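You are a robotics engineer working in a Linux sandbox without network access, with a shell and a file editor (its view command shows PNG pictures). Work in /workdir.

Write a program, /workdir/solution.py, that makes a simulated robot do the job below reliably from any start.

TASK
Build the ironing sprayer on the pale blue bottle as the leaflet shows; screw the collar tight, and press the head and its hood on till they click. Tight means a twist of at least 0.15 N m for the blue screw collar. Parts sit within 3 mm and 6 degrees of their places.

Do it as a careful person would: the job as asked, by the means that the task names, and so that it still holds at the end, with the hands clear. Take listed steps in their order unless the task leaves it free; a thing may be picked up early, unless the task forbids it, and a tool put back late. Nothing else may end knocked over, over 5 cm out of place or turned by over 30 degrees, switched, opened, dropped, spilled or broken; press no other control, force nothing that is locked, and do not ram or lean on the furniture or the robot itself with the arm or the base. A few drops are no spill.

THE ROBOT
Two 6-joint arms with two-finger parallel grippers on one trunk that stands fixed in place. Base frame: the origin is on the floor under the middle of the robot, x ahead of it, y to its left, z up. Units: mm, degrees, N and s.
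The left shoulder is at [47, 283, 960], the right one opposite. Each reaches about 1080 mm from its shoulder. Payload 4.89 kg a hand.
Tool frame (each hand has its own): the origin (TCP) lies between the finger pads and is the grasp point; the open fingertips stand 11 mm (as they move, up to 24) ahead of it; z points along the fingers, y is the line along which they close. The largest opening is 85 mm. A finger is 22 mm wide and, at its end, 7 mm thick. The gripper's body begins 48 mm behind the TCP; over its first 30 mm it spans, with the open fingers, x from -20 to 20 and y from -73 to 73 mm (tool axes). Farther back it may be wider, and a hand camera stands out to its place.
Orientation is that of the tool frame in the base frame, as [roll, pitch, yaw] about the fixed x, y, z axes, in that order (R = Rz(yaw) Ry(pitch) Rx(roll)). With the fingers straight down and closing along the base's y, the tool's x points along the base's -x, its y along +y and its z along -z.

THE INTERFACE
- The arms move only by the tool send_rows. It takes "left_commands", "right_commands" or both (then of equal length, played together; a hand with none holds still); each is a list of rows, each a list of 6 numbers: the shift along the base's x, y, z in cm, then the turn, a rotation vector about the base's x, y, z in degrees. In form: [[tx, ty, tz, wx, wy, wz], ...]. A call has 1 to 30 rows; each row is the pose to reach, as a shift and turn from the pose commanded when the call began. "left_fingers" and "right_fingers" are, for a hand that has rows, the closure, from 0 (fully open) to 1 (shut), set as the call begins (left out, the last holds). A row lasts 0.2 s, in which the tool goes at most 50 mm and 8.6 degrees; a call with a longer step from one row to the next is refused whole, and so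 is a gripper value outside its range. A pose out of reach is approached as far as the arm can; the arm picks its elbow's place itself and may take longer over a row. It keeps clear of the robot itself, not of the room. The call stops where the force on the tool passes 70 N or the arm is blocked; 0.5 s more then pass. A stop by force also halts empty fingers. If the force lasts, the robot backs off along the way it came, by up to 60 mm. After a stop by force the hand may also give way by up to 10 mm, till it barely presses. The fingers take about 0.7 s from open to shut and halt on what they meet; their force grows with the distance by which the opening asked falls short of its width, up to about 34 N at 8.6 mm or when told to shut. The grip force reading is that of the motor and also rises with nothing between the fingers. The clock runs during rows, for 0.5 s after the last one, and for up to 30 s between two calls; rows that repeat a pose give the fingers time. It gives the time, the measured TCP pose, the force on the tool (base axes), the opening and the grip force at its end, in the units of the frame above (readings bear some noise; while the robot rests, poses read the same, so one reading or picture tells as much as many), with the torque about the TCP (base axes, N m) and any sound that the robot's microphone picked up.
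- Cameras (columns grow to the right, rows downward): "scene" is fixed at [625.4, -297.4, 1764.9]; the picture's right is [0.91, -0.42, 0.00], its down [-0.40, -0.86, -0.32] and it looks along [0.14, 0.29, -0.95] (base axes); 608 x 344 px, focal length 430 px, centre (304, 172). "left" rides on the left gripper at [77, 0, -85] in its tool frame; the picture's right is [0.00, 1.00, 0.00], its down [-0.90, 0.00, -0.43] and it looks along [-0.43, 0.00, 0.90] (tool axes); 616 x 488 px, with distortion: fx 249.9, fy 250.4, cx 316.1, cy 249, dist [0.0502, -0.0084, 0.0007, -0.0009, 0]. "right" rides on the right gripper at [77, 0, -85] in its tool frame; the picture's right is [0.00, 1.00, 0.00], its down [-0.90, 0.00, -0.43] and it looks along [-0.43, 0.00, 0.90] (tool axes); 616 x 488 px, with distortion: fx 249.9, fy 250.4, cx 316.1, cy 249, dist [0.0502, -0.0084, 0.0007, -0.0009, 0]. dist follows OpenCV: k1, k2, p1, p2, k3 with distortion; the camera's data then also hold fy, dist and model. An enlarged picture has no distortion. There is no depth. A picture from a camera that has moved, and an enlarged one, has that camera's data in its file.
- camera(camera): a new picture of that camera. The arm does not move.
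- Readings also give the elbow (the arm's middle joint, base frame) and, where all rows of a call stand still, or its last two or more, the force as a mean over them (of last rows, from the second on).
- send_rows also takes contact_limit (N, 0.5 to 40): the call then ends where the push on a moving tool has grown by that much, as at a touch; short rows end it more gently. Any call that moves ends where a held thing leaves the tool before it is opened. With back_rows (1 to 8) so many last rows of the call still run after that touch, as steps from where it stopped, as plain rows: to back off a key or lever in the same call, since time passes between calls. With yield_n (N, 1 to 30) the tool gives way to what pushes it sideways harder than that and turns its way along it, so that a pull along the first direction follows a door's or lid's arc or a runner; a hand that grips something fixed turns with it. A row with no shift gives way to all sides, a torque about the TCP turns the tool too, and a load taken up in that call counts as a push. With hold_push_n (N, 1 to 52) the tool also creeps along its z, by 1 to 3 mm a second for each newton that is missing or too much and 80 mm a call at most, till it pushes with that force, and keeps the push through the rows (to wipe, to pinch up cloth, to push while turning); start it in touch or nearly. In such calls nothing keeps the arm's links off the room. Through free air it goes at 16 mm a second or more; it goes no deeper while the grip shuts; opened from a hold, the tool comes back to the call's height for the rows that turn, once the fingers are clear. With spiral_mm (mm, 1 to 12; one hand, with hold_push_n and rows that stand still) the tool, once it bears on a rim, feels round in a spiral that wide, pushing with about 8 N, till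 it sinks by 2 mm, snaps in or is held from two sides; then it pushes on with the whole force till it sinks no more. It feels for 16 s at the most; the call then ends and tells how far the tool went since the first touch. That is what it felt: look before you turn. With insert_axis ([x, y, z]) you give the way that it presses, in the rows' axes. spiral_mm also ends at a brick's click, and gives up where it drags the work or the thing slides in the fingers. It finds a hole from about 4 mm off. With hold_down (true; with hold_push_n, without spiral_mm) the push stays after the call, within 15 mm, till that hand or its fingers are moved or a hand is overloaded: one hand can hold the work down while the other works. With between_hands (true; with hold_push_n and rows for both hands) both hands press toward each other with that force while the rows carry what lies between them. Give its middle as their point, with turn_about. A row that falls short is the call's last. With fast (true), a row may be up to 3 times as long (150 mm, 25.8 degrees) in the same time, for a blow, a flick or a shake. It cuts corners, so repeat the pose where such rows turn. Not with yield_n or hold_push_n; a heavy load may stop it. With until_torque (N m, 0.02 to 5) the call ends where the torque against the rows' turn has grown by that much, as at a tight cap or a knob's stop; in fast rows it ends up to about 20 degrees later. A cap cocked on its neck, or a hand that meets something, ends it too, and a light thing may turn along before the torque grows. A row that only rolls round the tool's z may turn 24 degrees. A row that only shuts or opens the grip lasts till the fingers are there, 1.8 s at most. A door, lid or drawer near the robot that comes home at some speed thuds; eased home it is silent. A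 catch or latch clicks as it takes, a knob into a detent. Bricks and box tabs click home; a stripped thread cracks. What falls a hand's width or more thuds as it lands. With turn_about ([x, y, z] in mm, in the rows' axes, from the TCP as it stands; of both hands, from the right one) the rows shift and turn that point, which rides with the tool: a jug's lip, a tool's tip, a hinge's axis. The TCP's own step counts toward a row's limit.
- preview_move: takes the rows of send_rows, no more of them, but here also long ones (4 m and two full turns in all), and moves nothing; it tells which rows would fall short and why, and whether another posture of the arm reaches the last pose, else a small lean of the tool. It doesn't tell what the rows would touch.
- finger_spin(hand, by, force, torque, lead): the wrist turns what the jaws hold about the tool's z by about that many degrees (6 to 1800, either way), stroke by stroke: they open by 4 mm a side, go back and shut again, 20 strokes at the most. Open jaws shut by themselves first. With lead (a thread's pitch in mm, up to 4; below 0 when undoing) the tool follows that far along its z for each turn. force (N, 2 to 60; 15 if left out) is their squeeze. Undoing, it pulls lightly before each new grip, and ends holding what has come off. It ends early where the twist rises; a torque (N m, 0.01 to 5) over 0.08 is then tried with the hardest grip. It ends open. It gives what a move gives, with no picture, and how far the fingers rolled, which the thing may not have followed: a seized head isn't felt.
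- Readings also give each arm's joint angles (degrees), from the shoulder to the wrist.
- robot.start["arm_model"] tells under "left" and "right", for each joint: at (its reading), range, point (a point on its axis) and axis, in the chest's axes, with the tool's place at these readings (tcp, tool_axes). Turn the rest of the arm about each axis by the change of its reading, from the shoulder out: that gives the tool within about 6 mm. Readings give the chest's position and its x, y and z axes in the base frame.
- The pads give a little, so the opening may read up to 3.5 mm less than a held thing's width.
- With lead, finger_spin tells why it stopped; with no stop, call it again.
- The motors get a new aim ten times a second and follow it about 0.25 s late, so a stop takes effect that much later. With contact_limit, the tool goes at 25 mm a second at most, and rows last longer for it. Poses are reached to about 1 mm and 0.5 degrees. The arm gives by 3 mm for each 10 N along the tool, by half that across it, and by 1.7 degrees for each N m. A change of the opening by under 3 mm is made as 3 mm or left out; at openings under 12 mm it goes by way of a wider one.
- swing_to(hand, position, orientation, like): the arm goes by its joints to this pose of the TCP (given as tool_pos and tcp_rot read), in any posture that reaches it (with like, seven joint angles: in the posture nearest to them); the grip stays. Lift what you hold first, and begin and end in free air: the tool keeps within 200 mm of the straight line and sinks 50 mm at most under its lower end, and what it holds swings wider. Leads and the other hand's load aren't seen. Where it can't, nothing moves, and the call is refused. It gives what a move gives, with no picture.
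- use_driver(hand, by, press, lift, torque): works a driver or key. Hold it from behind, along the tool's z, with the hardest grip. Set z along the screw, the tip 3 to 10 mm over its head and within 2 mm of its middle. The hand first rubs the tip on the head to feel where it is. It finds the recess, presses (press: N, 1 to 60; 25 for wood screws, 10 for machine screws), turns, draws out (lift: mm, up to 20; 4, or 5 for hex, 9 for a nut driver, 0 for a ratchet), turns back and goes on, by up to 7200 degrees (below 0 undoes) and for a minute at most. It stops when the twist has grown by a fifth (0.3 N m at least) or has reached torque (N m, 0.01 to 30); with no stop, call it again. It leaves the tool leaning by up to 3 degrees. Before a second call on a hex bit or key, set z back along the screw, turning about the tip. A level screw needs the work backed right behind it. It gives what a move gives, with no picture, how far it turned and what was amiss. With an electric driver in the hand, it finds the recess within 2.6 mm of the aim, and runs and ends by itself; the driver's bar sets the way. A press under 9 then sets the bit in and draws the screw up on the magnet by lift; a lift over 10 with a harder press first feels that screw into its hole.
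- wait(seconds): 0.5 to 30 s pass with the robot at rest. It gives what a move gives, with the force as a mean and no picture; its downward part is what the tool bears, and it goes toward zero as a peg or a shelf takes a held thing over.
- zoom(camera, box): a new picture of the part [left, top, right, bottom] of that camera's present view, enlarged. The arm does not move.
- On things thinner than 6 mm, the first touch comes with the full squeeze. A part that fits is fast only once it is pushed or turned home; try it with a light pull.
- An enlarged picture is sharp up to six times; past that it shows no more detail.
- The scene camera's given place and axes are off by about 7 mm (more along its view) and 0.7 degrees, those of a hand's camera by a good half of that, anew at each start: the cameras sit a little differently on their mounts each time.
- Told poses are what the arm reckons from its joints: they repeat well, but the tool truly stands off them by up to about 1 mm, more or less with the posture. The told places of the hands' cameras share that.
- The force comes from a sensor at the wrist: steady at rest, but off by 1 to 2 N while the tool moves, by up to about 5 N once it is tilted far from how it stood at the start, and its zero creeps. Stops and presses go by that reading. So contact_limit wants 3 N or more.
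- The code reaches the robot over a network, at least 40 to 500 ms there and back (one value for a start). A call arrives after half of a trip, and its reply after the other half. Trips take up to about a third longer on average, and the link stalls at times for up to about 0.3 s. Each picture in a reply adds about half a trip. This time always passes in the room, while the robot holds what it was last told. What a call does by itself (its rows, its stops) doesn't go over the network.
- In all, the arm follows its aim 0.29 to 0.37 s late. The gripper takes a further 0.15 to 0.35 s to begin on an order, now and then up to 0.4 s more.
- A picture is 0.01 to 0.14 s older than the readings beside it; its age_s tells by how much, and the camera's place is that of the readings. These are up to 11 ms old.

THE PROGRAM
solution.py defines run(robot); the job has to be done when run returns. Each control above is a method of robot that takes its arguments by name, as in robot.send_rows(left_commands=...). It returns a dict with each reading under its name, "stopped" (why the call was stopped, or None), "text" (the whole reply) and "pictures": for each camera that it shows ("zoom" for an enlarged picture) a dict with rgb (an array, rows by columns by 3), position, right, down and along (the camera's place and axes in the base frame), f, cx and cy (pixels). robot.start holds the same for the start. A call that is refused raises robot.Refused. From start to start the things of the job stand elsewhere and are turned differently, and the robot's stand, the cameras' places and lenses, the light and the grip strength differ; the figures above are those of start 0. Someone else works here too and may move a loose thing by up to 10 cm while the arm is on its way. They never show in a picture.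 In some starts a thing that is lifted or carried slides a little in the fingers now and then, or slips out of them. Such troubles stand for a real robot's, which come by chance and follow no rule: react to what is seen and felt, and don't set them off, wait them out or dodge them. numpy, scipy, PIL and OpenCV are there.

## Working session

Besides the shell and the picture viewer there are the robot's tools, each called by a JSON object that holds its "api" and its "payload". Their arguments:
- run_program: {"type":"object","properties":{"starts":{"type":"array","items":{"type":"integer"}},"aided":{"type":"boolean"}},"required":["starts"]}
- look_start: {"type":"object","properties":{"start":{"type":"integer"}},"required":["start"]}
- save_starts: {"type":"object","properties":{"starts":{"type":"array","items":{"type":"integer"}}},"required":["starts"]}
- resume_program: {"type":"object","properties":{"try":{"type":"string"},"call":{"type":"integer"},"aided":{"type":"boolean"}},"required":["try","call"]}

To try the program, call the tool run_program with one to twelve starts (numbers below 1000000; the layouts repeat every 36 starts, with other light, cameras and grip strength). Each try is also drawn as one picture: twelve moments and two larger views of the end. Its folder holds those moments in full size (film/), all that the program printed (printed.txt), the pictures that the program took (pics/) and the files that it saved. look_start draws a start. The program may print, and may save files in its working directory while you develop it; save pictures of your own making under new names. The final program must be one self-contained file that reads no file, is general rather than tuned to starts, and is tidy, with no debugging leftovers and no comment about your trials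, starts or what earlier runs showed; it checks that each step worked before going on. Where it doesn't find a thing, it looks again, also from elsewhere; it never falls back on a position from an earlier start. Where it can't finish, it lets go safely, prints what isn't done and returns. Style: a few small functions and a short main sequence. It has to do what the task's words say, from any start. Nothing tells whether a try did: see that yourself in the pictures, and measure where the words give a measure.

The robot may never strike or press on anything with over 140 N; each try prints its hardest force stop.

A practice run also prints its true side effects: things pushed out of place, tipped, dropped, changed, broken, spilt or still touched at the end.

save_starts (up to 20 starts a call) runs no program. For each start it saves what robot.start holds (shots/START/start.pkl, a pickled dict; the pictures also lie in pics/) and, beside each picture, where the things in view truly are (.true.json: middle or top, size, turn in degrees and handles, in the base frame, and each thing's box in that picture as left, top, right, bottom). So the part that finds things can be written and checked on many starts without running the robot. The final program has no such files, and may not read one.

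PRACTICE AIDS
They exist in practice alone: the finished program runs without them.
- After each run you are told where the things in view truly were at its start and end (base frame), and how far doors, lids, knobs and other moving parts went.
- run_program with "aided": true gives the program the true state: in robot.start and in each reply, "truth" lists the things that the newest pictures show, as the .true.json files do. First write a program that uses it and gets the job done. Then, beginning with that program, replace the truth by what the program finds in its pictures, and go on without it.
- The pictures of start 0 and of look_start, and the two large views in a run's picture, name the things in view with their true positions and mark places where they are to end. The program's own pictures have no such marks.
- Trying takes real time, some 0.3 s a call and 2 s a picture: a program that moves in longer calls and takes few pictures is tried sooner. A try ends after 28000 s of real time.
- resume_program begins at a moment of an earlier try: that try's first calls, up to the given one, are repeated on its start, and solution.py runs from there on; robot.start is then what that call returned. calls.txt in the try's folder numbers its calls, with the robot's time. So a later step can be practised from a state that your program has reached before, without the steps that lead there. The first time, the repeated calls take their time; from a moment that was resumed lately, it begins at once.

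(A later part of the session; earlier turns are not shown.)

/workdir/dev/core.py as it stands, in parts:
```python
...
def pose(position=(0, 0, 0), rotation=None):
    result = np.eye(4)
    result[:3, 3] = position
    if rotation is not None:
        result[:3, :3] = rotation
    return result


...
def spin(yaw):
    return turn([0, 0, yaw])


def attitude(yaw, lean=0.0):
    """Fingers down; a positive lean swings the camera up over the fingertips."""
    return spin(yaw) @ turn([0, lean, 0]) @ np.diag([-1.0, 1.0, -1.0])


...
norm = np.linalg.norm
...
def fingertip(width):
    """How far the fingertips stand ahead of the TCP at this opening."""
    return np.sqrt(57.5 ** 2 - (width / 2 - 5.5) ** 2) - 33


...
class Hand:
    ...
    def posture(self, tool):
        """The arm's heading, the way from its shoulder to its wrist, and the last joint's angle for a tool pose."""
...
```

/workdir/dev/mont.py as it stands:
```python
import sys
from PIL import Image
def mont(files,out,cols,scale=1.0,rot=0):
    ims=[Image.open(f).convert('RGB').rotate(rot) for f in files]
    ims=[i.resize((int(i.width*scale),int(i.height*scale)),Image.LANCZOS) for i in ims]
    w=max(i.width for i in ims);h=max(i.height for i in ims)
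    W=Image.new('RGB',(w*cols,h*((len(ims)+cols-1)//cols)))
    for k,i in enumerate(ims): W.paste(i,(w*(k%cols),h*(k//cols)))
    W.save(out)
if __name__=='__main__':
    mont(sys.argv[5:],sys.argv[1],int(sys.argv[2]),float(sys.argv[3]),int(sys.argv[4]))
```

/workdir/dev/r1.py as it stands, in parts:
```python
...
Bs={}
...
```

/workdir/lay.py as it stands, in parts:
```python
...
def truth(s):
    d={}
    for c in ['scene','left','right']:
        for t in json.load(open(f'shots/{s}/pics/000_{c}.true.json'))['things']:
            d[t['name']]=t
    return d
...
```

```bash
cd /workdir && cat runs/026_start5/printed.txt | cut -c1-200 | head -120; python dev/mont.py /tmp/m.png 4 0.65 180 runs/026_start5/d*.jpg runs/026_start5/u28.jpg runs/026_start5/fit005*.jpg
```

```text
  fit001_HOOD by inhand: [ 738.76 -300.89  792.98] d=[-0.17 -0.05 -0.29] up=[0.62 0.14] yaw=39.7 score 0.93
clear 86.94910369899442
  fit002_grp by run: [786.37   0.47 914.46] d=[ 0.37 -1.23  0.47] up=[4.37 4.  ] yaw=40.0 score 0.84
  fit003_HOOD by run: [784.94   1.05 945.87] d=[-0.2   0.33  0.17] up=[5.21 2.66] yaw=40.8 score 0.78
27 [-5.04  0.07 26.42] [0.75 0.14 0.18]
   T white spray head [796.0, 9.0, 926.0] -140.0 6 [909.0, 942.0]
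   T blue head hood [785.0, 0.0, 952.0] -140.0 6 [938.0, 966.0]
25 [-4.92  0.14 24.52] [0.13 0.15 0.01]
   T white spray head [796.0, 9.0, 926.0] -140.0 6 [909.0, 942.0]
   T blue head hood [785.0, 0.0, 950.0] -140.0 6 [936.0, 964.0]
23 [-5.07  0.19 22.5 ] [-0.11  0.49 -0.01]
   T white spray head [796.0, 9.0, 926.0] -140.0 6 [909.0, 942.0]
   T blue head hood [785.0, 0.0, 948.0] -140.0 6 [934.0, 962.0]
21 [-4.59  0.3  21.24] [-0.71 -0.06  0.03]
   T white spray head [796.0, 9.0, 926.0] -140.0 6 [909.0, 942.0]
   T blue head hood [785.0, 0.0, 947.0] -140.0 6 [933.0, 960.0]
19 [-4.52  0.44 19.04] [-0.26  0.33  0.18]
   T white spray head [796.0, 9.0, 926.0] -140.0 6 [909.0, 942.0]
   T blue head hood [785.0, 0.0, 945.0] -140.0 6 [931.0, 958.0]
17 [-5.36  0.78 17.24] [ 0.02  0.92 -0.3 ]
   T white spray head [795.0, 9.0, 926.0] -140.0 6 [909.0, 942.0]
   T blue head hood [784.0, 0.0, 943.0] -140.0 6 [929.0, 956.0]
15 [-3.95  0.75 14.67] [-0.36  0.26  0.47]
   T white spray head [796.0, 9.0, 926.0] -140.0 6 [909.0, 942.0]
   T blue head hood [785.0, 0.0, 940.0] -140.0 6 [926.0, 954.0]
13 [-2.97  1.04 12.56] [-0.17 -0.15  0.38]
   T white spray head [796.0, 10.0, 926.0] -140.0 7 [909.0, 943.0]
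   T blue head hood [785.0, 1.0, 938.0] -140.0 6 [924.0, 952.0]
11 [-2.76  1.05 10.57] [ 0.19  0.51 -0.18]
   T white spray head [796.0, 10.0, 926.0] -140.0 7 [909.0, 943.0]
   T blue head hood [785.0, 1.0, 936.0] -140.0 6 [922.0, 950.0]
9 [-3.64  0.73 10.19] [-0.38  0.97  2.88]
   T white spray head [796.0, 9.0, 926.0] -139.0 6 [909.0, 942.0]
   T blue head hood [785.0, 0.0, 935.0] -140.0 6 [922.0, 949.0]
7 [-3.73  0.81 10.  ] [-0.98  1.    5.13]
   T white spray head [796.0, 9.0, 926.0] -139.0 6 [909.0, 942.0]
   T blue head hood [785.0, 0.0, 935.0] -140.0 6 [922.0, 949.0]
5 [-3.72  0.74  9.81] [-1.43  0.84  8.2 ]
   T white spray head [796.0, 9.0, 926.0] -139.0 6 [909.0, 942.0]
   T blue head hood [785.0, 0.0, 935.0] -140.0 5 [921.0, 949.0]
3 [-3.63  0.35  9.44] [-2.19  0.78 11.44]
   T white spray head [796.0, 9.0, 926.0] -139.0 5 [909.0, 942.0]
   T blue head hood [785.0, 0.0, 935.0] -140.0 5 [921.0, 948.0]
1 [-3.44  0.24  9.29] [-3.    0.94 14.27]
   T white spray head [796.0, 9.0, 925.0] -140.0 5 [909.0, 942.0]
   T blue head hood [785.0, 0.0, 935.0] -140.0 5 [921.0, 948.0]
-1 [-3.75  0.57  9.07] [-2.66  0.48 16.21]
   T white spray head [796.0, 9.0, 925.0] -140.0 5 [909.0, 942.0]
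   T blue head hood [784.0, 0.0, 935.0] -140.0 5 [921.0, 948.0]
  [53 send_rows t=1096.2] heard: snap
-3 [-3.7   0.49  7.97] [-3.76  0.61 17.81]
   T white spray head [796.0, 9.0, 925.0] -140.0 5 [909.0, 942.0]
   T blue head hood [784.0, 0.0, 934.0] -140.0 5 [920.0, 947.0]
8 [-3.57  1.11  8.68] [-0.74  0.8   2.34]
   T green pump piston [786.0, 1.0, 900.0] -84.0 4 [876.0, 923.0]
   T white spray head [796.0, 10.0, 926.0] -140.0 6 [909.0, 942.0]
   T blue head hood [785.0, 1.0, 934.0] -140.0 6 [920.0, 948.0]
   T pale blue sprayer bottle [785.0, 0.0, 825.0] -90.0 0 [762.0, 887.0]
10 [-3.02  1.59  9.43] [-0.47  1.16 -1.25]
   T green pump piston [787.0, 2.0, 901.0] -84.0 4 [877.0, 924.0]
   T white spray head [796.0, 11.0, 926.0] -140.0 6 [910.0, 943.0]
   T blue head hood [785.0, 2.0, 935.0] -140.0 6 [921.0, 949.0]
   T pale blue sprayer bottle [786.0, 1.0, 825.0] -90.0 1 [762.0, 888.0]
12 [-2.72  1.34 11.28] [ 0.58  1.11 -1.74]
   T green pump piston [787.0, 2.0, 902.0] -84.0 4 [879.0, 926.0]
   T white spray head [796.0, 11.0, 928.0] -140.0 6 [911.0, 945.0]
   T blue head hood [785.0, 2.0, 937.0] -140.0 6 [923.0, 950.0]
   T pale blue sprayer bottle [785.0, 0.0, 825.0] -90.0 1 [762.0, 889.0]
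14 [-3.    1.53 13.17] [ 0.32  0.8  -1.67]
   T green pump piston [787.0, 2.0, 904.0] -84.0 4 [880.0, 928.0]
   T white spray head [796.0, 11.0, 930.0] -140.0 6 [913.0, 947.0]
   T blue head hood [785.0, 2.0, 938.0] -140.0 6 [925.0, 952.0]
   T pale blue sprayer bottle [785.0, 0.0, 827.0] -90.0 1 [764.0, 890.0]
16 [-2.58  0.8  15.41] [ 0.57  0.75 -1.95]
   T green pump piston [788.0, 2.0, 907.0] -84.0 4 [883.0, 930.0]
   T white spray head [797.0, 11.0, 932.0] -140.0 6 [916.0, 949.0]
   T blue head hood [786.0, 1.0, 941.0] -140.0 6 [927.0, 955.0]
   T pale blue sprayer bottle [786.0, 0.0, 829.0] -90.0 2 [766.0, 893.0]
18 [-2.58  0.81 17.23] [ 0.63  0.54 -1.74]
   T green pump piston [788.0, 2.0, 908.0] -84.0 4 [885.0, 932.0]
   T white spray head [797.0, 11.0, 934.0] -140.0 6 [917.0, 951.0]
   T blue head hood [786.0, 1.0, 943.0] -140.0 6 [929.0, 956.0]
   T pale blue sprayer bottle [786.0, 0.0, 831.0] -90.0 2 [767.0, 895.0]
12 [-3.02  0.81 11.15] [ 0.61  0.48 -0.74]
   T green pump piston [787.0, 1.0, 902.0] -84.0 4 [879.0, 926.0]
   T white spray head [797.0, 10.0, 928.0] -140.0 6 [911.0, 945.0]
   T blue head hood [785.0, 1.0, 937.0] -140.0 6 [923.0, 950.0]
   T pale blue sprayer bottle [785.0, 0.0, 825.0] -90.0 1 [762.0, 888.0]
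8 [-3.11  0.94  9.23] [-1.02  0.91  2.21]
   T green pump piston [787.0, 1.0, 900.0] -84.0 4 [877.0, 924.0]
   T white spray head [796.0, 10.0, 926.0] -140.0 6 [909.0, 943.0]
   T blue head hood [785.0, 1.0, 935.0] -140.0 6 [921.0, 948.0]
   T pale blue sprayer bottle [785.0, 0.0, 825.0] -90.0 1 [762.0, 888.0]
   T green pump piston [785.0, 0.0, 900.0] -85.0 3 [876.0, 923.0]
   T blue trigger [805.0, 17.0, 910.0] -139.0 4 [881.0, 938.0]
   T red spray nozzle [815.0, 25.0, 928.0] -139.0 4 [919.0, 937.0]
   T white spray head [795.0, 8.0, 926.0] -140.0 4 [910.0, 942.0]
   T blue head hood [783.0, -2.0, 934.0] -140.0 4 [921.0, 947.0]
  fit004_grp by run: [785.86   0.66 914.93] d=[-0.51  0.19  0.47] up=[3.86 3.7 ] yaw=40.3 score 0.56
  fit005_HOOD by run: [782.57  -2.35 923.52] d=[-1.03 -1.14  0.28] up=[2.7  2.83] yaw=40.6 score 0.85
[-5.24 -0.21  8.14] [-0.09 -1.46  0.31]
[83]
```

```bash
cd /workdir && cat dev/r1.py lay.py; python - <<'E'
import sys; sys.path.insert(0,'.')
from lay import truth
import collections
c=collections.defaultdict(list)
for s in range(36):
    t=truth(s)
    k=[n for n in t if 'bottle' in n]
    c[tuple(t[k[0]]['centre'][:2]) if k else None].append(s)
for k in sorted(c,key=str): print(k,c[k])
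E
```

```text
import sys; sys.path.insert(0,'dev'); sys.path.insert(0,'.')
from core import *
from lay import truth
import pickle
class Fake: 
    start=pickle.load(open('shots/0/start.pkl','rb'))
L,R=Hand(Fake,'left'),Hand(Fake,'right')
def pinch(point,width,lean,yaw=180,depth=9):
    Rm=attitude(yaw,lean); return pose(np.array(point)-Rm@[0,0,fingertip(width)-depth],Rm)
Bs={}
for s in range(36):
    d=truth(s)
    b=np.array(d['yellow guide bush']['centre'])+[120,110,0] if 'yellow guide bush' in d else np.array(d['white spray head']['centre'])+[120,259,0]
    Bs.setdefault(tuple(b[:2]),[]).append(s)
def rng(l): return f'{min(l)}..{max(l)}' if l else '-'
if __name__=='__main__':
  for b,ss in sorted(Bs.items()):
    b=np.array(b); print(b,ss)
    for h in (R,L):
        out=f'   {h.side:5s}'
        for name,at,pt,far in (('trig',[-10,-123,825.5],[6,0,0],48),('nozz',[-10,-213,784],[9,0,0],43)):
            pk=[];pl=[]
            for lean in range(-60,65,5):
                g=pinch(pt,16,lean,depth=6)
                P=pose([b[0]+at[0],b[1]+at[1],at[2]],spin(90))
                if all(h.reaches(shifted(P@g,d)) for d in ([0,0,0],[0,18,0],[0,18,20])): pk.append(lean)
                if any(all(h.reaches(pose([*b,930],spin(y))@pose([x,0,0])@g) for x in (far,20)) for y in range(-180,180,5)): pl.append(lean)
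            def show(l): return ','.join(rng([x for x in l if c(x)]) for c in (lambda x:x<0,lambda x:x>=0))
            out+=f' | {name} pick {show(pk):16s} place {show(pl):16s}'
        print(out)
import json,pickle
import numpy as np
def truth(s):
    d={}
    for c in ['scene','left','right']:
        for t in json.load(open(f'shots/{s}/pics/000_{c}.true.json'))['things']:
            d[t['name']]=t
    return d
if __name__=='__main__':
  names=set()
  for s in range(36): names|=set(truth(s))
  print(names)
  for s in range(36):
    d=truth(s)
    b=np.array(d['yellow guide bush']['centre'])+[120,110,0] if 'yellow guide bush' in d else np.array(d['white spray head']['centre'])+[120,259,0]
    out=f'{s:2d} B={b[:2]} z={d["blue screw collar"]["foot_top_z"][0]} '
    for n in ['white pump barrel','steel return spring','green pump piston','blue screw collar','blue head hood']:
        if n in d:
            c=np.array(d[n]['centre'])-b
            out+=f'{n.split()[-1][:4]}({c[0]:4.0f},{c[1]:4.0f},{d[n]["yaw"]:4.0f}) '
        else: out+=' '*21
    for n,o in {'black neck seal':(-120,110),'long dip tube':(-120,240),'steel valve ball':(-15,120),'blue trigger':(-10,-119),'red spray nozzle':(-10,-205),'white spray head':(-120,-259),'pale blue sprayer bottle':(0,0)}.items():
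        if n in d:
            c=np.array(d[n]['centre'])-b
            if abs(c[:2]-o).max()>0.5 or d[n]['yaw']!=-90: out+=f' !{n}{c[:2]}{d[n]["yaw"]}'
    print(out)
(785.0, 0.0) [5, 24]
(785.0, 100.0) [1, 19]
(785.0, 150.0) [22, 26]
(785.0, 50.0) [33]
(835.0, 0.0) [10, 11, 31]
(835.0, 100.0) [23, 28, 32, 35]
(835.0, 150.0) [13, 20, 30]
(835.0, 50.0) [25]
(885.0, 0.0) [14]
(885.0, 100.0) [4, 18]
(885.0, 50.0) [6]
None [0, 2, 3, 7, 8, 9, 12, 15, 16, 17, 21, 27, 29, 34]
```

```bash
cd /workdir && cat > dev/r2.py <<'E'
import sys; sys.path.insert(0,'dev'); sys.path.insert(0,'.')
from r1 import *
def corner(point,width,lean,yaw=180):
    Rm=attitude(yaw,lean); return pose(np.array(point)-Rm@[-11,0,fingertip(width)],Rm)
for b,ss in sorted(Bs.items()):
    print(b,ss)
    for h in (R,L):
        out=f'   {h.side:5s}'
        for yaw in (180,0):
          for lean in (-45,-25,0,20,35,45,60):
            g=corner([13.5,0,-4],16,lean,yaw)
            d=[ (norm(h.posture(pose([*b,930],spin(90))@pose([x,0,0])@g)[1]),h.posture(pose([*b,930],spin(90))@pose([x,0,0])@g)[2]) for x in (45,26)]
            out+=f' {max(d)[0]:4.0f}/{d[0][1]:4.0f}'
          out+=' |'
        print(out)
E
python dev/r2.py
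```

```text
(np.float64(785.0), np.float64(0.0)) [5, 24, 27]
   right  916/-135  865/-124  799/-115  746/-111  710/-108  689/-107  665/-108 |  680/  74  723/  72  787/  66  842/  59  882/  52  908/  46  949/  34 |
   left   651/ -87  686/ -81  740/ -74  785/ -66  820/ -59  843/ -53  879/ -40 |  849/ 128  806/ 117  750/ 108  706/ 102  676/  98  658/  95  638/  90 |
(np.float64(785.0), np.float64(50.0)) [33]
   right  952/-137  898/-127  827/-118  771/-114  732/-112  710/-112  685/-115 |  700/  69  745/  68  814/  63  873/  56  916/  49  944/  43  986/  32 |
   left   642/ -92  672/ -85  719/ -77  760/ -70  790/ -62  811/ -56  845/ -43 |  817/ 125  778/ 114  728/ 104  689/  98  663/  93  648/  90  631/  82 |
(np.float64(785.0), np.float64(100.0)) [1, 19]
   right  989/-140  932/-129  857/-121  797/-117  756/-116  733/-117  708/-121 |  723/  65  770/  65  844/  60  905/  54  951/  47  980/  41 1025/  30 |
   left   636/ -98  661/ -90  701/ -81  736/ -73  763/ -66  781/ -60  812/ -47 |  787/ 121  752/ 110  709/ 101  676/  94  654/  88  642/  84  630/  75 |
(np.float64(785.0), np.float64(150.0)) [22, 26]
   right 1027/-142  967/-131  888/-123  825/-120  783/-120  759/-121  735/-126 |  748/  61  797/  62  874/  58  939/  51  987/  45 1018/  39 1063/  28 |
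   left   635/-103  653/ -94  686/ -85  715/ -77  738/ -70  754/ -64  781/ -51 |  758/ 117  729/ 107  692/  97  665/  90  648/  84  639/  78  634/  67 |
(np.float64(835.0), np.float64(0.0)) [0, 10, 11, 21, 31]
   right  951/-133  903/-122  840/-114  789/-109  755/-107  735/-106  712/-107 |  727/  75  767/  73  828/  67  880/  61  919/  54  944/  48  984/  36 |
   left   700/ -87  732/ -82  783/ -75  826/ -68  859/ -61  881/ -54  916/ -42 |  887/ 127  846/ 116  793/ 107  751/ 101  723/  97  706/  95  687/  90 |
(np.float64(835.0), np.float64(50.0)) [25]
   right  986/-136  934/-125  866/-117  813/-113  776/-111  755/-111  731/-113 |  746/  70  788/  69  854/  65  910/  58  951/  51  978/  45 1020/  33 |
   left   691/ -92  719/ -86  764/ -78  802/ -71  831/ -64  851/ -58  883/ -45 |  856/ 123  819/ 112  772/ 103  735/  97  711/  93  696/  90  680/  83 |
(np.float64(835.0), np.float64(100.0)) [23, 28, 32, 34, 35]
   right 1022/-138  967/-127  895/-119  838/-116  799/-115  777/-115  753/-119 |  767/  66  812/  66  882/  62  941/  56  985/  49 1014/  43 1057/  32 |
   left   685/ -97  709/ -90  746/ -82  780/ -74  805/ -67  822/ -61  851/ -49 |  827/ 120  795/ 109  754/ 100  722/  94  702/  89  690/  84  679/  76 |
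(np.float64(835.0), np.float64(150.0)) [9, 13, 20, 30]
   right 1059/-140 1001/-130  925/-122  865/-119  824/-118  801/-119  778/-124 |  791/  62  838/  63  912/  59  974/  53 1020/  46 1050/  41 1095/  30 |
   left   684/-102  701/ -94  732/ -85  760/ -78  781/ -71  796/ -65  821/ -53 |  800/ 116  772/ 106  738/  96  712/  90  696/  84  688/  79  683/  69 |
(np.float64(885.0), np.float64(0.0)) [14, 15, 16]
   right  988/-132  941/-121  881/-113  833/-108  801/-106  782/-105  760/-106 |  774/  76  812/  74  870/  69  920/  62  957/  55  981/  49 1019/  37 |
   left   748/ -87  779/ -82  827/ -76  868/ -69  899/ -62  920/ -56  953/ -43 |  926/ 125  886/ 114  836/ 106  797/ 101  770/  97  754/  95  736/  90 |
(np.float64(885.0), np.float64(50.0)) [2, 6, 7]
   right 1022/-134  972/-124  907/-115  855/-111  820/-110  800/-110  778/-112 |  792/  72  832/  70  895/  66  948/  60  988/  53 1014/  47 1054/  35 |
   left   740/ -92  766/ -86  808/ -79  845/ -72  872/ -65  891/ -59  922/ -47 |  896/ 122  861/ 111  816/ 103  782/  97  758/  93  745/  90  730/  83 |
(np.float64(885.0), np.float64(100.0)) [3, 4, 18]
   right 1056/-136 1004/-126  934/-118  880/-114  842/-113  821/-114  799/-118 |  812/  67  855/  67  922/  63  979/  57 1021/  50 1049/  44 1090/  33 |
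   left   734/ -97  756/ -90  792/ -82  824/ -75  847/ -69  864/ -63  891/ -50 |  869/ 118  838/ 108  799/  99  769/  93  750/  89  739/  85  728/  77 |
(np.float64(885.0), np.float64(150.0)) [12]
   right 1092/-138 1037/-128  964/-120  906/-117  867/-117  845/-118  822/-122 |  835/  64  880/  64  951/  61 1011/  55 1055/  48 1084/  42 1127/  31 |
   left   733/-102  749/ -93  778/ -85  805/ -79  825/ -72  839/ -67  863/ -54 |  843/ 115  817/ 105  784/  96  760/  90  744/  84  736/  80  732/  70 |
(np.float64(935.0), np.float64(0.0)) [29]
   right 1026/-130  981/-120  923/-112  878/-107  847/-105  829/-105  808/-105 |  821/  77  857/  75  913/  70  960/  63  995/  57 1019/  51 1056/  39 |
   left   797/ -87  826/ -83  872/ -76  911/ -70  940/ -63  960/ -57  992/ -45 |  966/ 124  928/ 113  880/ 105  843/ 100  817/  97  803/  94  785/  90 |
(np.float64(935.0), np.float64(50.0)) [8, 17]
   right 1058/-132 1010/-122  948/-114  899/-110  865/-109  846/-109  825/-111 |  838/  72  877/  71  937/  67  988/  61 1026/  54 1051/  48 1090/  36 |
   left   789/ -92  814/ -86  854/ -79  888/ -73  915/ -66  932/ -61  962/ -48 |  938/ 120  904/ 110  861/ 102  828/  97  806/  93  794/  90  780/  84 |
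```

```bash
cd /workdir && python dev/mont.py /tmp/m.png 3 0.85 0 shots/3/pics/000_{scene,left,right}.png shots/8/pics/000_{scene,left,right}.png shots/22/pics/000_{scene,left,right}.png; cat shots/3/pics/000_left.true.json | head -c 1500
```

```text
{"time_s": 0.0, "things": [{"name": "black neck seal", "centre": [765.0, 210.0, 774.0], "size": [28.0, 28.0, 9.0], "yaw": -90.0, "tilt": 0, "foot_top_z": [770.0, 779.0], "box": [231, 290, 247, 305]}, {"name": "white pump barrel", "centre": [688.0, 61.0, 788.0], "size": [28.0, 28.0, 52.0], "yaw": -46.0, "tilt": 0, "foot_top_z": [762.0, 814.0], "box": [117, 252, 153, 279]}, {"name": "long dip tube", "centre": [765.0, 340.0, 802.0], "size": [13.0, 13.0, 80.0], "yaw": -90.0, "tilt": 0, "foot_top_z": [762.0, 842.0], "box": [306, 304, 314, 325]}, {"name": "steel return spring", "centre": [794.0, 39.0, 774.0], "size": [13.0, 12.0, 24.0], "yaw": 154.0, "tilt": 0, "foot_top_z": [762.0, 786.0], "box": [140, 304, 155, 318]}, {"name": "green pump piston", "centre": [838.0, 225.0, 785.0], "size": [13.0, 13.0, 46.0], "yaw": -23.0, "tilt": 0, "foot_top_z": [762.0, 808.0], "box": [246, 321, 257, 342]}, {"name": "yellow guide bush", "centre": [765.0, -10.0, 774.0], "size": [28.0, 28.0, 8.0], "yaw": -90.0, "tilt": 0, "foot_top_z": [770.0, 778.0], "box": [104, 292, 122, 305]}, {"name": "blue trigger", "centre": [875.0, -19.0, 806.0], "size": [19.0, 16.0, 55.0], "yaw": -90.0, "tilt": 0, "foot_top_z": [779.0, 834.0], "box": [97, 343, 133, 374]}, {"name": "red spray nozzle", "centre": [875.0, -105.0, 784.0], "size": [19.0, 16.0, 16.0], "yaw": -90.0, "tilt": 0, "foot_top_z": [776.0, 792.0], "box": [67, 343, 88, 357]}, {"name": "blue screw collar", "centre": [806.0, -76.0, 773.0], "size": [36.0, 36.
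```

View /tmp/m.png

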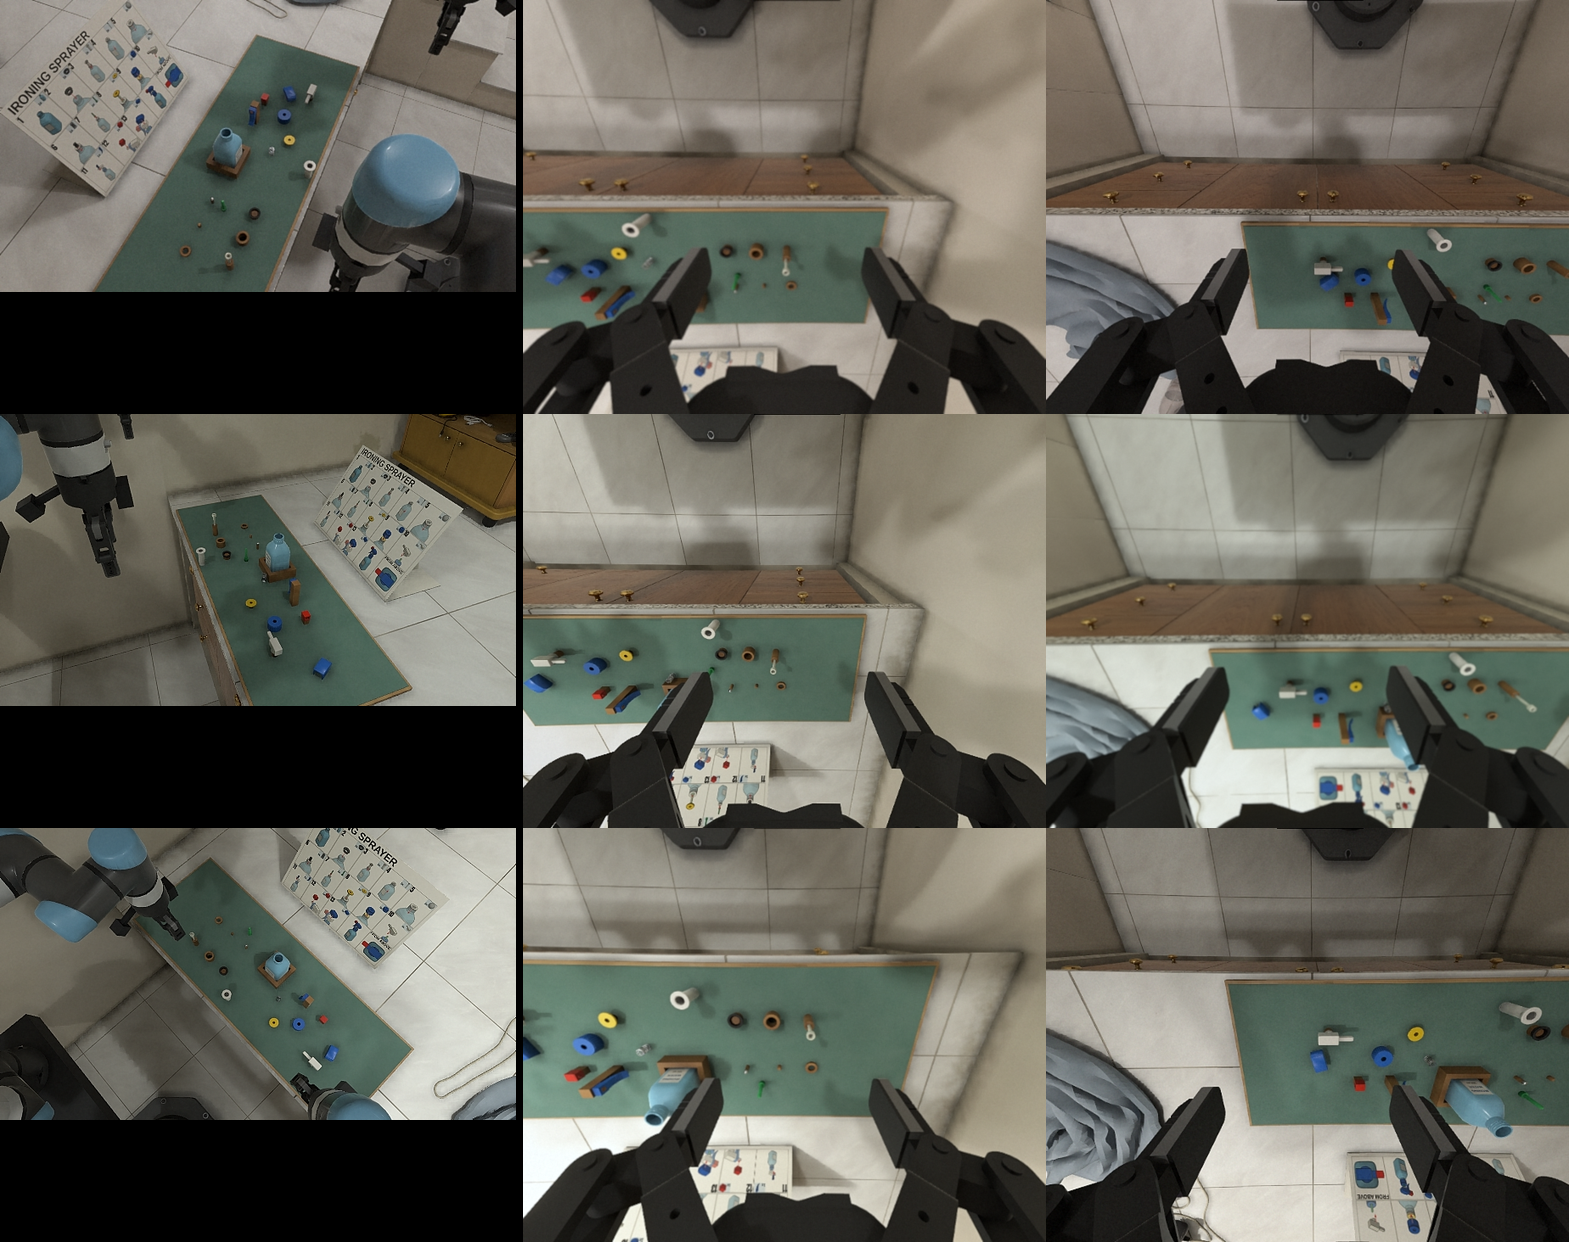

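```bash
cd /workdir && sed -n '/^def run/,$p' runs/023_start5/solution.py; sed -n '/^def run/,$p' runs/017_start5/solution.py;  sed -n '/^def run/,$p' runs/015_start5/solution.py; sed -n '/^def run/,$p' runs/011_start5/solution.py; nproc; free -g
```

```text
def run(robot):
    robot=Spy(robot); setup(robot)
    h=R; rim=rims['right']; o=L; dz=rim[2,3]-886.5
    for k in range(4):
        tru(o,'spray head','nozzle','trigger'); robot.wait(seconds=30)
    V={'hood':[]}
    h.move(raised(h.aim,30),home(h))
    h.move(h.vantage(np.array([792,-311,773.]),-142,35,160)); c,y=where(h,'hood'); print(c,y)
    for yaw,lean,d in ((-180,35,130),(-90,-10,150),(-90,-40,160),(-40,-40,160),(0,-40,160),(42,-30,160),(90,0,150),(90,35,130),(-140,35,130)):
        h.move(raised(h.aim,20),raised(h.vantage(c,yaw+y,lean,d+15,0),20),h.vantage(c,yaw+y,lean,d+15,0)); V['hood'].append(h.look(c,27))
    print(where(h,'hood'))
    tru(o,'spray head','nozzle','trigger')
    pickle.dump({k:[dict(rgb=v.rgb,f=v.focal,c=v.centre,camera=v.camera,tool=v.tool) for v in vs] for k,vs in V.items()},open('views.pkl','wb'))
    for k,vs in V.items():
        for i,v in enumerate(vs): Image.fromarray(v.rgb).save(f'v_{k}{i}.jpg',quality=92)
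    print(CALLS)
def run(robot):
    robot=Spy(robot); setup(robot)
    h=R; rim=rims['right']; o=L
    h.move(raised(h.aim,70),step=20); h.move(home(h))
    dz=rim[2,3]-886.5
    held=take(h,HEAD,pose([665,-269,776+dz],spin(90)),pinch([0,0,18.3],18,35),18,8)
    h.move(raised(h.aim,45),step=15)
    want=pose(rim[:3,3]+[0,0,36.5+4],spin(40))
    travel(h,shifted(want@inv(held),[0,0,6]-65*want[:3,0]),1010)
    v=h.look(rim[:3,3]+[0,0,22],26)
    c,s=fit(COLLAR,[v],raised(rim,-9.5),[2,2,.3,0,0,0],reach=3,screens=[(HEAD,h.tool@held)])
    p,s=fit(PISTON,[v],raised(c,0),[1,1,.3,0,0,0],reach=1,screens=[(HEAD,h.tool@held),(COLLAR,c)])
    held=inhand(h,HEAD,held)
    want[:2,3]=p[:2,3]
    goal=want@inv(held)
    h.move(raised(goal,6)); h.settle(goal)
    snap(o,rim[:3,3]+[0,0,35],35,'h0')
    F0=h.force
    for k in range(1,18):
        st=h.move(raised(goal,-2*k),step=2)
        print(k,st,'z',(h.tool@held)[2,3]-rim[2,3],h.force-F0)
        if k%3==0: snap(o,rim[:3,3]+[0,0,35],35,f'h{k:02d}'); tru(o,'head','piston')
        if (h.force-F0)[2]>28: break
    h.move(raised(goal,-14),step=3); print(h.force-F0)
    h.open_to(34); snap(o,rim[:3,3]+[0,0,35],35,'h99'); tru(o,'head','piston')
    print(CALLS)
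def run(robot):
    robot=Spy(robot); setup(robot)
    h=R; rim=rims['right']; o=L
    tw=heading(rim[:3,3]-h.base)
    z=rim[2,3]+28.5-4.9
    P0=lambda yaw,z: pose([785.2,-0.4,z],attitude(yaw,-35))
    for k in range(9):
        h.move(P0(tw+45,z)); h.settle(P0(tw+45,z))
        print(k,'open ',h.force,h.torque)
        h.open_to(35.8-5)
        print(k,'grip ',h.force,h.torque)
        for a in (22,0,-22,-45):
            st=h.move(P0(tw+a,z-.75*(45-a)/90),until_torque=0.35)
            print(k,a,'turn ',h.force,h.torque,round(h.yaw(h.tool)-tw,1),h.tool[:3,3])
            if st: break
        r=h.read(robot.wait(seconds=0.5)); print(k,'wait ',h.force,h.torque)
        tru(o,'collar','bottle')
        h.open_to(46)
        print(k,'open ',h.force,h.torque)
        u=o.look(rims['left'][:3,3]+[0,0,10],30)
        cc,s=fit(COLLAR,[u],raised(rims['left'],z-28.5-rim[2,3]),[.3,.3,3,1,1,0],reach=4)
        z=rim[2,3]+28.5+cc[2,3]-rims['left'][2,3]
        if st and k>2: break
    print(CALLS)
def run(robot):
    robot=Spy(robot)
    print(os.getcwd(), os.path.exists('/workdir/lay.py'))
    T={t['name'].split()[-1]:np.array(t['centre']) for t in robot.start['truth']['things']} if isinstance(robot.start['truth'],dict) else {t['name'].split()[-1]:np.array(t['centre']) for t in robot.start['truth']}
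    B=T['bush']+[120,110,0]; B[2]=762
    L,R=Hand(robot,'left'),Hand(robot,'right'); L.other,R.other=R,L
    rim=pose(B+[0,0,124.5]); rims={}
    for h in (R,L):
        home=pose([520,300*h.sign,1080],attitude(0))
        h.move(home)
        rims[h.side]=calibrate(h,rim); print(h.side,rims[h.side][:3,3],(inv(CAMERA)@h.mount)[:3,3],turn_vector((inv(CAMERA)@h.mount)[:3,:3]))
        print(h.posture(h.tool),h.reply[h.side+'_joint angles'])
        h.move(pose([520,300*h.sign,1080],attitude(150*h.sign,20)))
    pickle.dump((T,B,rims,L.mount,R.mount),open('state.pkl','wb')); print('calls',CALLS)
2
               total        used        free      shared  buff/cache   available
Mem:               3           0           3           0           0           3
Swap:              0           0           0
```

```bash
cd /workdir && grep -v "^   T" runs/012_start5/printed.txt | cut -c1-170 | head -90; grep -v "^   T" runs/013_start5/printed.txt | cut -c1-170 | head -40
```

```text
===== seal [2]
yaw -100.0 clear 5.706168227064444 place yaw 144.94889904771756 165.77301765815952
  fit001_SEAL by do: [664.7  109.94 770.61] d=[-0.3  -0.06  0.  ] up=[0. 0.] yaw=0.0 score 1.00
at grip [0.02 0.05 0.82] [-2.6 -0.6 -0.1]
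width 27.2 7.4 [-2.2 -0.7 -0.1]
width 27.2
  fit002_NECK by do: [785.08  -0.28 887.09] d=[ 0.15 -0.67 -0.02] up=[0. 0.] yaw=0.0 score 0.88
  fit003_SEAL by do: [754.04  22.11 895.48] d=[-0.09 -0.11 -0.5 ] up=[ 0.26 -0.03] yaw=-115.1 score 0.90
  fit004_SEAL by do: [784.11  -0.2  890.93] d=[-0.62  0.27 -0.38] up=[0.65 1.  ] yaw=-115.2 score 0.89
down None [ 0.14  0.9  -0.28] [-0.3  0.1  0. ]
===== barrel [32]
yaw 145.0 clear 41.23441806999293 place yaw 144.94889904771756 165.77301765815952
  fit005_BARREL by do: [606.24 134.3  762.61] d=[0.24 0.3  0.  ] up=[0. 0.] yaw=0.0 score 0.96
at grip [ 0.47 -0.82 -0.08] [-0.3 -1.2  0.6]
width 27.2 8.9 [-0.3 -1.1  0.7]
width 27.2
  fit006_SEAL by do: [785.18  -0.15 881.43] d=[ 0.25 -0.55  0.32] up=[0. 0.] yaw=0.0 score 0.99
  fit007_BARREL by do: [753.41  22.47 899.84] d=[ 0.06 -0.42 -0.35] up=[ 0.16 -0.15] yaw=0.1 score 0.89
  fit008_BARREL by do: [783.93  -0.38 895.96] d=[-0.67  0.14  1.21] up=[-0.61 -1.13] yaw=-0.0 score 0.92
down None [-0.25 -0.09 -0.13] [0.1 0.  0.5]
===== tube [60]
yaw 145.0 clear 59.82896838681897 place yaw 144.94889904771756 165.7488407342834
  fit009_TUBE by do: [664.87 240.25 762.61] d=[-0.13  0.25  0.  ] up=[0. 0.] yaw=0.0 score 0.95
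at grip [ 0.59  0.07 -0.18] [-0.6 -0.6  0.5]
width 12.8 10.3 [-0.3 -0.6  0.5]
width 12.8
  fit010_BARREL by do: [785.35   0.04 840.97] d=[ 0.42 -0.35 -0.14] up=[0. 0.] yaw=0.0 score 0.92
  fit011_TUBE by do: [753.91  21.97 903.87] d=[ 0.5   0.08 -0.31] up=[ 0.16 -0.15] yaw=0.1 score 0.85
  fit012_TUBE by do: [784.81  -0.07 897.51] d=[-0.06  0.01  0.21] up=[-0.27  0.24] yaw=0.0 score 0.89
down None [0.48 0.41 0.01] [ 0.  -0.3  0. ]
===== ball [89]
yaw 145.0 clear 19.6282555833438 place yaw 144.94889904771756 165.77203727523417
  fit013_BALL by do: [770.64 119.88 778.31] d=[ 0.64 -0.12  0.  ] up=[0. 0.] yaw=0.0 score 0.60
at grip [ 0.12  0.27 -0.78] [-0.8 -1.2  0.7]
width 8.3 8.4 [-0.8 -0.7  0.6]
width 8.3
  fit014_BARREL by do: [785.35   0.38 840.68] d=[ 0.41 -0.01 -0.42] up=[0. 0.] yaw=0.0 score 0.90
  fit015_BALL by do: [754.25  22.71 903.57] d=[-0.2   0.49 -0.11] up=[ 0.21 -0.09] yaw=0.0 score 0.93
  fit016_BALL by do: [785.44   0.67 897.1 ] d=[0. 0. 0.] up=[-0. -0.] yaw=0.0 score 0.00
down None [ 0.33  0.21 -0.39] [ 0.  -0.1 -0.4]
===== spring [117]
yaw 145.0 clear 9.525390464119482 place yaw 144.94889904771756 165.7403509191106
  fit017_SPRING by do: [712.74 -13.49 762.61] d=[-0.26  0.51  0.  ] up=[0. 0.] yaw=0.0 score 0.82
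at grip [ 0.24 -0.02  0.02] [-0.3 -0.4  1.3]
width 12.8 11.9 [-0.2 -0.7  1. ]
width 12.8
  fit018_BARREL by do: [785.28   0.51 840.44] d=[ 0.35  0.11 -0.67] up=[0. 0.] yaw=0.0 score 0.89
  fit019_SPRING by do: [754.73  22.62 902.86] d=[ 1.03 -0.07  0.38] up=[ 0.22 -0.11] yaw=0.0 score 0.84
  fit020_SPRING by do: [783.66   0.12 896.17] d=[-0.61  0.29 -0.63] up=[-0.28  0.9 ] yaw=0.0 score 0.81
down None [ 0.3  -0.02 -0.28] [ 0.1  0.1 -0.1]
===== piston [142]
yaw 145.0 clear 22.890571520598375 place yaw 144.94889904771756 165.71951765942842
  fit021_PISTON by do: [700.98 133.31 762.61] d=[-0.02  0.31  0.  ] up=[0. 0.] yaw=0.0 score 0.72
at grip [-0.29  0.12 -0.06] [-0.2 -1.2  0.7]
width 7.1 25.6 [-0.4 -1.5  0.9]
width 7.1
  fit022_BARREL by do: [784.42   0.2  841.17] d=[-0.51 -0.2   0.06] up=[0. 0.] yaw=0.0 score 0.91
  fit023_PISTON by do: [754.66  22.05 903.57] d=[ 0.47 -0.06  0.1 ] up=[ 0.19 -0.1 ] yaw=0.0 score 0.69
  fit024_PISTON by do: [784.51   0.   896.82] d=[-0.14 -0.24  0.02] up=[-0.36  0.08] yaw=0.0 score 0.70
  [164 send_rows t=284.1] stopped in row 9 (left hand): the force on the tool changed by as much as was asked; the commanded pose now lies on the row's line, as far along
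down stopped in row 9 (left hand): the force on the tool changed by as much as was asked; the commanded pose now lies on the row's line, as far along as the tool got [ 0.
[170]
===== bush [2]
yaw -145.0 clear 15.767373486832962 place yaw -144.93871990449782 -165.78021676804977
  fit001_BUSH by do: [ 665.11 -110.37  771.09] d=[ 0.11 -0.37  0.  ] up=[0. 0.] yaw=0.0 score 0.82
at grip [-0.29 -0.41 -0.06] [-1.4  0.6  1.1]
width 27.5 8.8 [-1.2  0.6  1. ]
width 27.5
  fit002_BARREL by do: [784.12   0.03 841.4 ] d=[-1.15  0.46 -0.2 ] up=[0. 0.] yaw=0.0 score 0.89
  fit003_PISTON by do: [784.05   0.26 877.38] d=[-1.23  0.69 -0.71] up=[0. 0.] yaw=0.0 score 0.61
  fit004_BUSH by do: [754.61 -21.51 933.56] d=[ 0.08 -0.22 -0.51] up=[0.16 0.05] yaw=0.0 score 0.99
  fit005_BUSH by do: [784.02  -0.01 928.35] d=[ 0.14 -0.02  0.38] up=[-0.13  0.03] yaw=0.0 score 0.77
down None [ 0.41  0.39 -0.51] [0.1 0.4 0.3] part z 4.985685320382117
===== collar [31]
yaw -85.0 clear 10.538185685076629 place yaw -144.93871990449782 -165.78487974460793
  fit006_COLLAR by do: [ 644.33 -177.49  763.09] d=[ 0.33 -0.49  0.  ] up=[0. 0.] yaw=0.0 score 0.86
at grip [-0.28  0.44 -0.66] [-0.9  1.9 -0.1]
width 35.2 8.9 [-0.8  1.7  0. ]
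width 35.2
  fit007_BUSH by do: [784.11  -0.09 887.74] d=[-1.17  0.33 -0.85] up=[0. 0.] yaw=0.0 score 0.90
  fit008_PISTON by do: [784.31  -0.06 877.58] d=[-0.96  0.37 -0.51] up=[0. 0.] yaw=0.0 score 0.51
  fit009_COLLAR by do: [754.38 -22.08 934.5 ] d=[-0.1  0.3  0.3] up=[-0.17  0.03] yaw=-60.1 score 0.95
  fit010_COLLAR by do: [784.85  -0.87 927.17] d=[ 0.28 -0.51 -0.75] up=[-0.57  1.05] yaw=-60.2 score 0.85
  [53 send_rows t=376.6] stopped in row 17 (right hand): the force on the tool changed by as much as was asked; the commanded pose now lies on the row's line, as far alon
down stopped in row 17 (right hand): the force on the tool changed by as much as was asked; the commanded pose now lies on the row's line, as far along as the tool got [0
[59]
```

```bash
cd /workdir && sed -n '/^def run/,$p' runs/022_start5/solution.py; cut -c1-150 runs/022_start5/printed.txt | head -60; sed -n '/^def run/,$p' runs/019_start5/solution.py;  cut -c1-150 runs/019_start5/printed.txt | head -80
```

```text
def run(robot):
    robot=Spy(robot); setup(robot)
    h=R; rim=rims['right']; o=L; dz=rim[2,3]-886.5
    h.open_to(28); tru(o,'spray head','nozzle','trigger','piston')
    h.move(raised(h.aim,45),step=15)
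    o.move(shifted(o.aim,-5*spin(41)[:,0])); o.move(o.aim@pose([0,0,-50])); o.open_to(60)
    tru(o,'spray head','nozzle','trigger','piston')
    V={'head':[],'hood':[]}
    c=np.array([793,7,925.])
    h.move(raised(h.aim,30),home(h))
    for yaw,lean,d in ((-49,-80,130),(-49,-55,150),(-20,-50,160),(-85,-45,160),(131,35,130),(100,20,140)):
        o.move(o.vantage(c,yaw,lean,d,5)); V['head'].append(o.look(c,42))
    o.move(home(o))
    c=np.array([792,-311,773.])
    for yaw,lean,d in ((-142,35,130),(-52,-10,150),(-52,-40,160),(0,-40,160),(38,-40,160),(80,-30,160),(128,0,150),(128,35,130),(-100,35,130)):
        h.move(h.vantage(c,yaw,lean,d+15,0)); V['hood'].append(h.look(c,27))
    pickle.dump({k:[dict(rgb=v.rgb,f=v.focal,c=v.centre,camera=v.camera,tool=v.tool) for v in vs] for k,vs in V.items()},open('views.pkl','wb'))
    for k,vs in V.items():
        for i,v in enumerate(vs): Image.fromarray(v.rgb).save(f'v_{k}{i}.jpg',quality=92)
    print(CALLS)
   T green pump piston [787.0, 2.0, 900.0] -84.0 4 [877.0, 924.0]
   T blue trigger [807.0, 18.0, 909.0] -139.0 7 [880.0, 937.0]
   T red spray nozzle [817.0, 27.0, 927.0] -139.0 7 [918.0, 936.0]
   T white spray head [798.0, 11.0, 926.0] -140.0 7 [909.0, 943.0]
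   T green pump piston [786.0, 1.0, 900.0] -85.0 3 [876.0, 923.0]
   T blue trigger [806.0, 17.0, 909.0] -140.0 6 [881.0, 937.0]
   T red spray nozzle [815.0, 25.0, 927.0] -140.0 6 [918.0, 936.0]
   T white spray head [796.0, 9.0, 926.0] -140.0 6 [909.0, 942.0]
  [19 send_rows t=855.6] heard: thud
[43]
def run(robot):
    robot=Spy(robot); setup(robot)
    h=R; rim=rims['right']; o=L; dz=rim[2,3]-886.5
    h.move(raised(h.aim,45))
    head=pose([785.1,0,rim[2,3]+25.5],spin(40))
    head,s=fit(HEAD,both(h,o,apply(head,[10,0,18]),38),head,[1,1,1,2,2,3],reach=3)
    g=corner([7.5,0,0.9],16,45)
    P=pose([775,-123,825.5+dz],spin(90))
    h.open_to(36)
    travel(h,raised(P@g,25),1010)
    v=h.look(apply(P,[-5,0,5]),26)
    P,s=fit(Group(TRIGGER,POST),[v],P,[2,2,0,0,0,1],reach=3)
    h.open_to(26); h.move(raised(P@g,6)); h.settle(P@g); F0=h.force
    h.open_to(10); print('width',h.width,h.reply['right_grasp_force'],h.force-F0)
    held=inv(h.tool)@P
    for d in (3,6,10,16):
        h.move(shifted(P@g,[0,d,0]),step=2); print(d,h.force-F0,h.width); 
    snap(h,apply(P,[0,0,0]),30,'off'); tru(h,'trigger')
    h.move(raised(h.aim,30))
    held=inhand(h,TRIGGER,held,20)
    travel(h,raised(head@pose([52,0,18])@inv(held),70),1020)
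    head,held=slide(h,o,TRIGGER,held,head,49,20.5,'trigger')
    print(CALLS)
  fit001_HEAD by run: [786.33  -0.23 913.66] d=[ 1.23 -0.23  0.57] up=[-0.31  3.93] yaw=40.3 score 0.55
  fit002_grp by run: [ 775.35 -124.33  826.59] d=[ 0.35 -1.33  0.  ] up=[0. 0.] yaw=90.0 score 0.79
width 16.0 19.7 [ 0.1  0.3 -0.6]
3 [-2.6 -1.2 -0.3] 16.0
6 [-1.6 -0.2 -0.2] 16.0
10 [-0.7  0.4 -0.5] 16.0
16 [-0.3  0.2 -0.5] 16.0
   T blue trigger [775.0, -103.0, 807.0] -89.0 1 [780.0, 835.0]
  fit003_TRIGGER by inhand: [ 775.86 -107.89  858.51] d=[-0.06  0.29  0.82] up=[ 0.24 -0.43] yaw=91.1 score 0.91
  fit004_HEAD by slide: [786.26   1.01 914.07] d=[-0.07  1.24  0.41] up=[0.58 4.32] yaw=38.7 score 0.59
  fit005_TRIGGER by slide: [824.6   33.9  928.67] d=[-0.52  0.3  -0.82] up=[-0.64  4.67] yaw=40.7 score 0.74
rel [49.61  0.78 17.43] [-1.05 -0.72  1.94]
  fit006_HEAD by slide: [785.75   0.79 914.03] d=[-0.51 -0.22 -0.04] up=[1.15 3.45] yaw=39.0 score 0.56
  fit007_TRIGGER by slide: [825.41  32.68 929.45] d=[ 0.52 -0.44 -0.49] up=[0.42 4.2 ] yaw=38.6 score 0.78
rel [50.   -0.76 18.11] [-1.05 -0.09 -0.41]
46.0 None [46.58 -0.14 19.32] [-0.42 -0.83  0.15]
   T blue trigger [825.0, 33.0, 910.0] -141.0 4 [882.0, 939.0]
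   T white spray head [794.0, 8.0, 926.0] -140.0 3 [911.0, 941.0]
   T pale blue sprayer bottle [785.0, 0.0, 824.0] -90.0 0 [762.0, 887.0]
43.0 None [44.01 -0.47 18.77] [ 0.2  -0.7   0.29]
   T blue trigger [823.0, 31.0, 910.0] -141.0 4 [882.0, 938.0]
   T white spray head [794.0, 8.0, 926.0] -140.0 3 [911.0, 941.0]
   T pale blue sprayer bottle [785.0, 0.0, 824.0] -90.0 0 [762.0, 887.0]
40.0 None [40.11 -0.03 18.98] [-0.47 -0.75 -0.35]
   T blue trigger [820.0, 29.0, 910.0] -141.0 4 [882.0, 939.0]
   T white spray head [793.0, 7.0, 926.0] -140.0 2 [912.0, 941.0]
   T pale blue sprayer bottle [785.0, 0.0, 824.0] -90.0 0 [762.0, 887.0]
37.0 None [37.81 -0.49 18.84] [ 0.14 -0.63 -0.01]
   T blue trigger [818.0, 27.0, 910.0] -141.0 4 [882.0, 939.0]
   T white spray head [793.0, 7.0, 926.0] -140.0 2 [912.0, 941.0]
   T pale blue sprayer bottle [785.0, 0.0, 824.0] -90.0 0 [762.0, 887.0]
34.0 None [35.42 -0.59 18.51] [ 0.06 -0.41 -0.21]
   T blue trigger [816.0, 26.0, 910.0] -141.0 4 [882.0, 939.0]
   T white spray head [794.0, 7.0, 926.0] -140.0 2 [912.0, 941.0]
   T pale blue sprayer bottle [785.0, 0.0, 824.0] -90.0 0 [762.0, 887.0]
31.0 None [31.33 -0.53 18.99] [ 0.02 -0.78 -0.13]
   T blue trigger [813.0, 23.0, 911.0] -141.0 4 [883.0, 939.0]
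   T white spray head [793.0, 7.0, 927.0] -139.0 1 [912.0, 941.0]
   T pale blue sprayer bottle [785.0, 0.0, 824.0] -90.0 0 [762.0, 887.0]
28.0 None [29.22 -0.76 18.97] [ 0.39 -0.95 -0.11]
   T blue trigger [812.0, 22.0, 911.0] -141.0 4 [883.0, 939.0]
   T white spray head [793.0, 7.0, 927.0] -139.0 1 [912.0, 941.0]
   T pale blue sprayer bottle [785.0, 0.0, 824.0] -90.0 0 [762.0, 887.0]
25.0 None [25.33 -1.1  19.15] [ 0.07 -0.7  -0.02]
   T blue trigger [809.0, 19.0, 911.0] -141.0 4 [883.0, 940.0]
   T white spray head [793.0, 7.0, 927.0] -140.0 1 [913.0, 941.0]
   T pale blue sprayer bottle [785.0, 0.0, 824.0] -90.0 0 [762.0, 887.0]
22.0 None [22.45 -0.05 18.93] [-0.26 -0.81 -0.14]
   T blue trigger [806.0, 18.0, 911.0] -141.0 4 [883.0, 939.0]
   T white spray head [793.0, 7.0, 927.0] -139.0 1 [913.0, 941.0]
   T pale blue sprayer bottle [785.0, 0.0, 824.0] -90.0 0 [762.0, 887.0]
20.5 None [21.74 -0.62 18.77] [-0.1  -0.93 -0.24]
   T blue trigger [806.0, 17.0, 911.0] -141.0 4 [883.0, 939.0]
   T white spray head [793.0, 7.0, 927.0] -139.0 1 [912.0, 941.0]
   T pale blue sprayer bottle [785.0, 0.0, 824.0] -90.0 0 [762.0, 887.0]
18.5 None [19.28 -0.95 18.73] [-0.91 -0.13  1.25]
   T blue trigger [804.0, 16.0, 912.0] -141.0 4 [883.0, 940.0]
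   T white spray head [792.0, 6.0, 927.0] -139.0 1 [913.0, 941.0]
   T pale blue sprayer bottle [785.0, 0.0, 825.0] -90.0 1 [762.0, 888.0]
16.5 None [16.88 -0.71 19.21] [ 0.19 -0.52  1.4 ]
   T blue trigger [802.0, 14.0, 912.0] -141.0 4 [884.0, 940.0]
   T white spray head [790.0, 4.0, 927.0] -139.0 1 [913.0, 941.0]
   T pale blue sprayer bottle [784.0, -1.0, 825.0] -90.0 2 [762.0, 889.0]
14.5 None [14.89 -0.75 19.3 ] [ 0.09 -0.17  1.3 ]
   T blue trigger [801.0, 13.0, 912.0] -141.0 4 [884.0, 941.0]
   T white spray head [789.0, 3.0, 928.0] -139.0 1 [914.0, 941.0]
   T pale blue sprayer bottle [783.0, -2.0, 826.0] -90.0 2 [762.0, 890.0]
[78]
```

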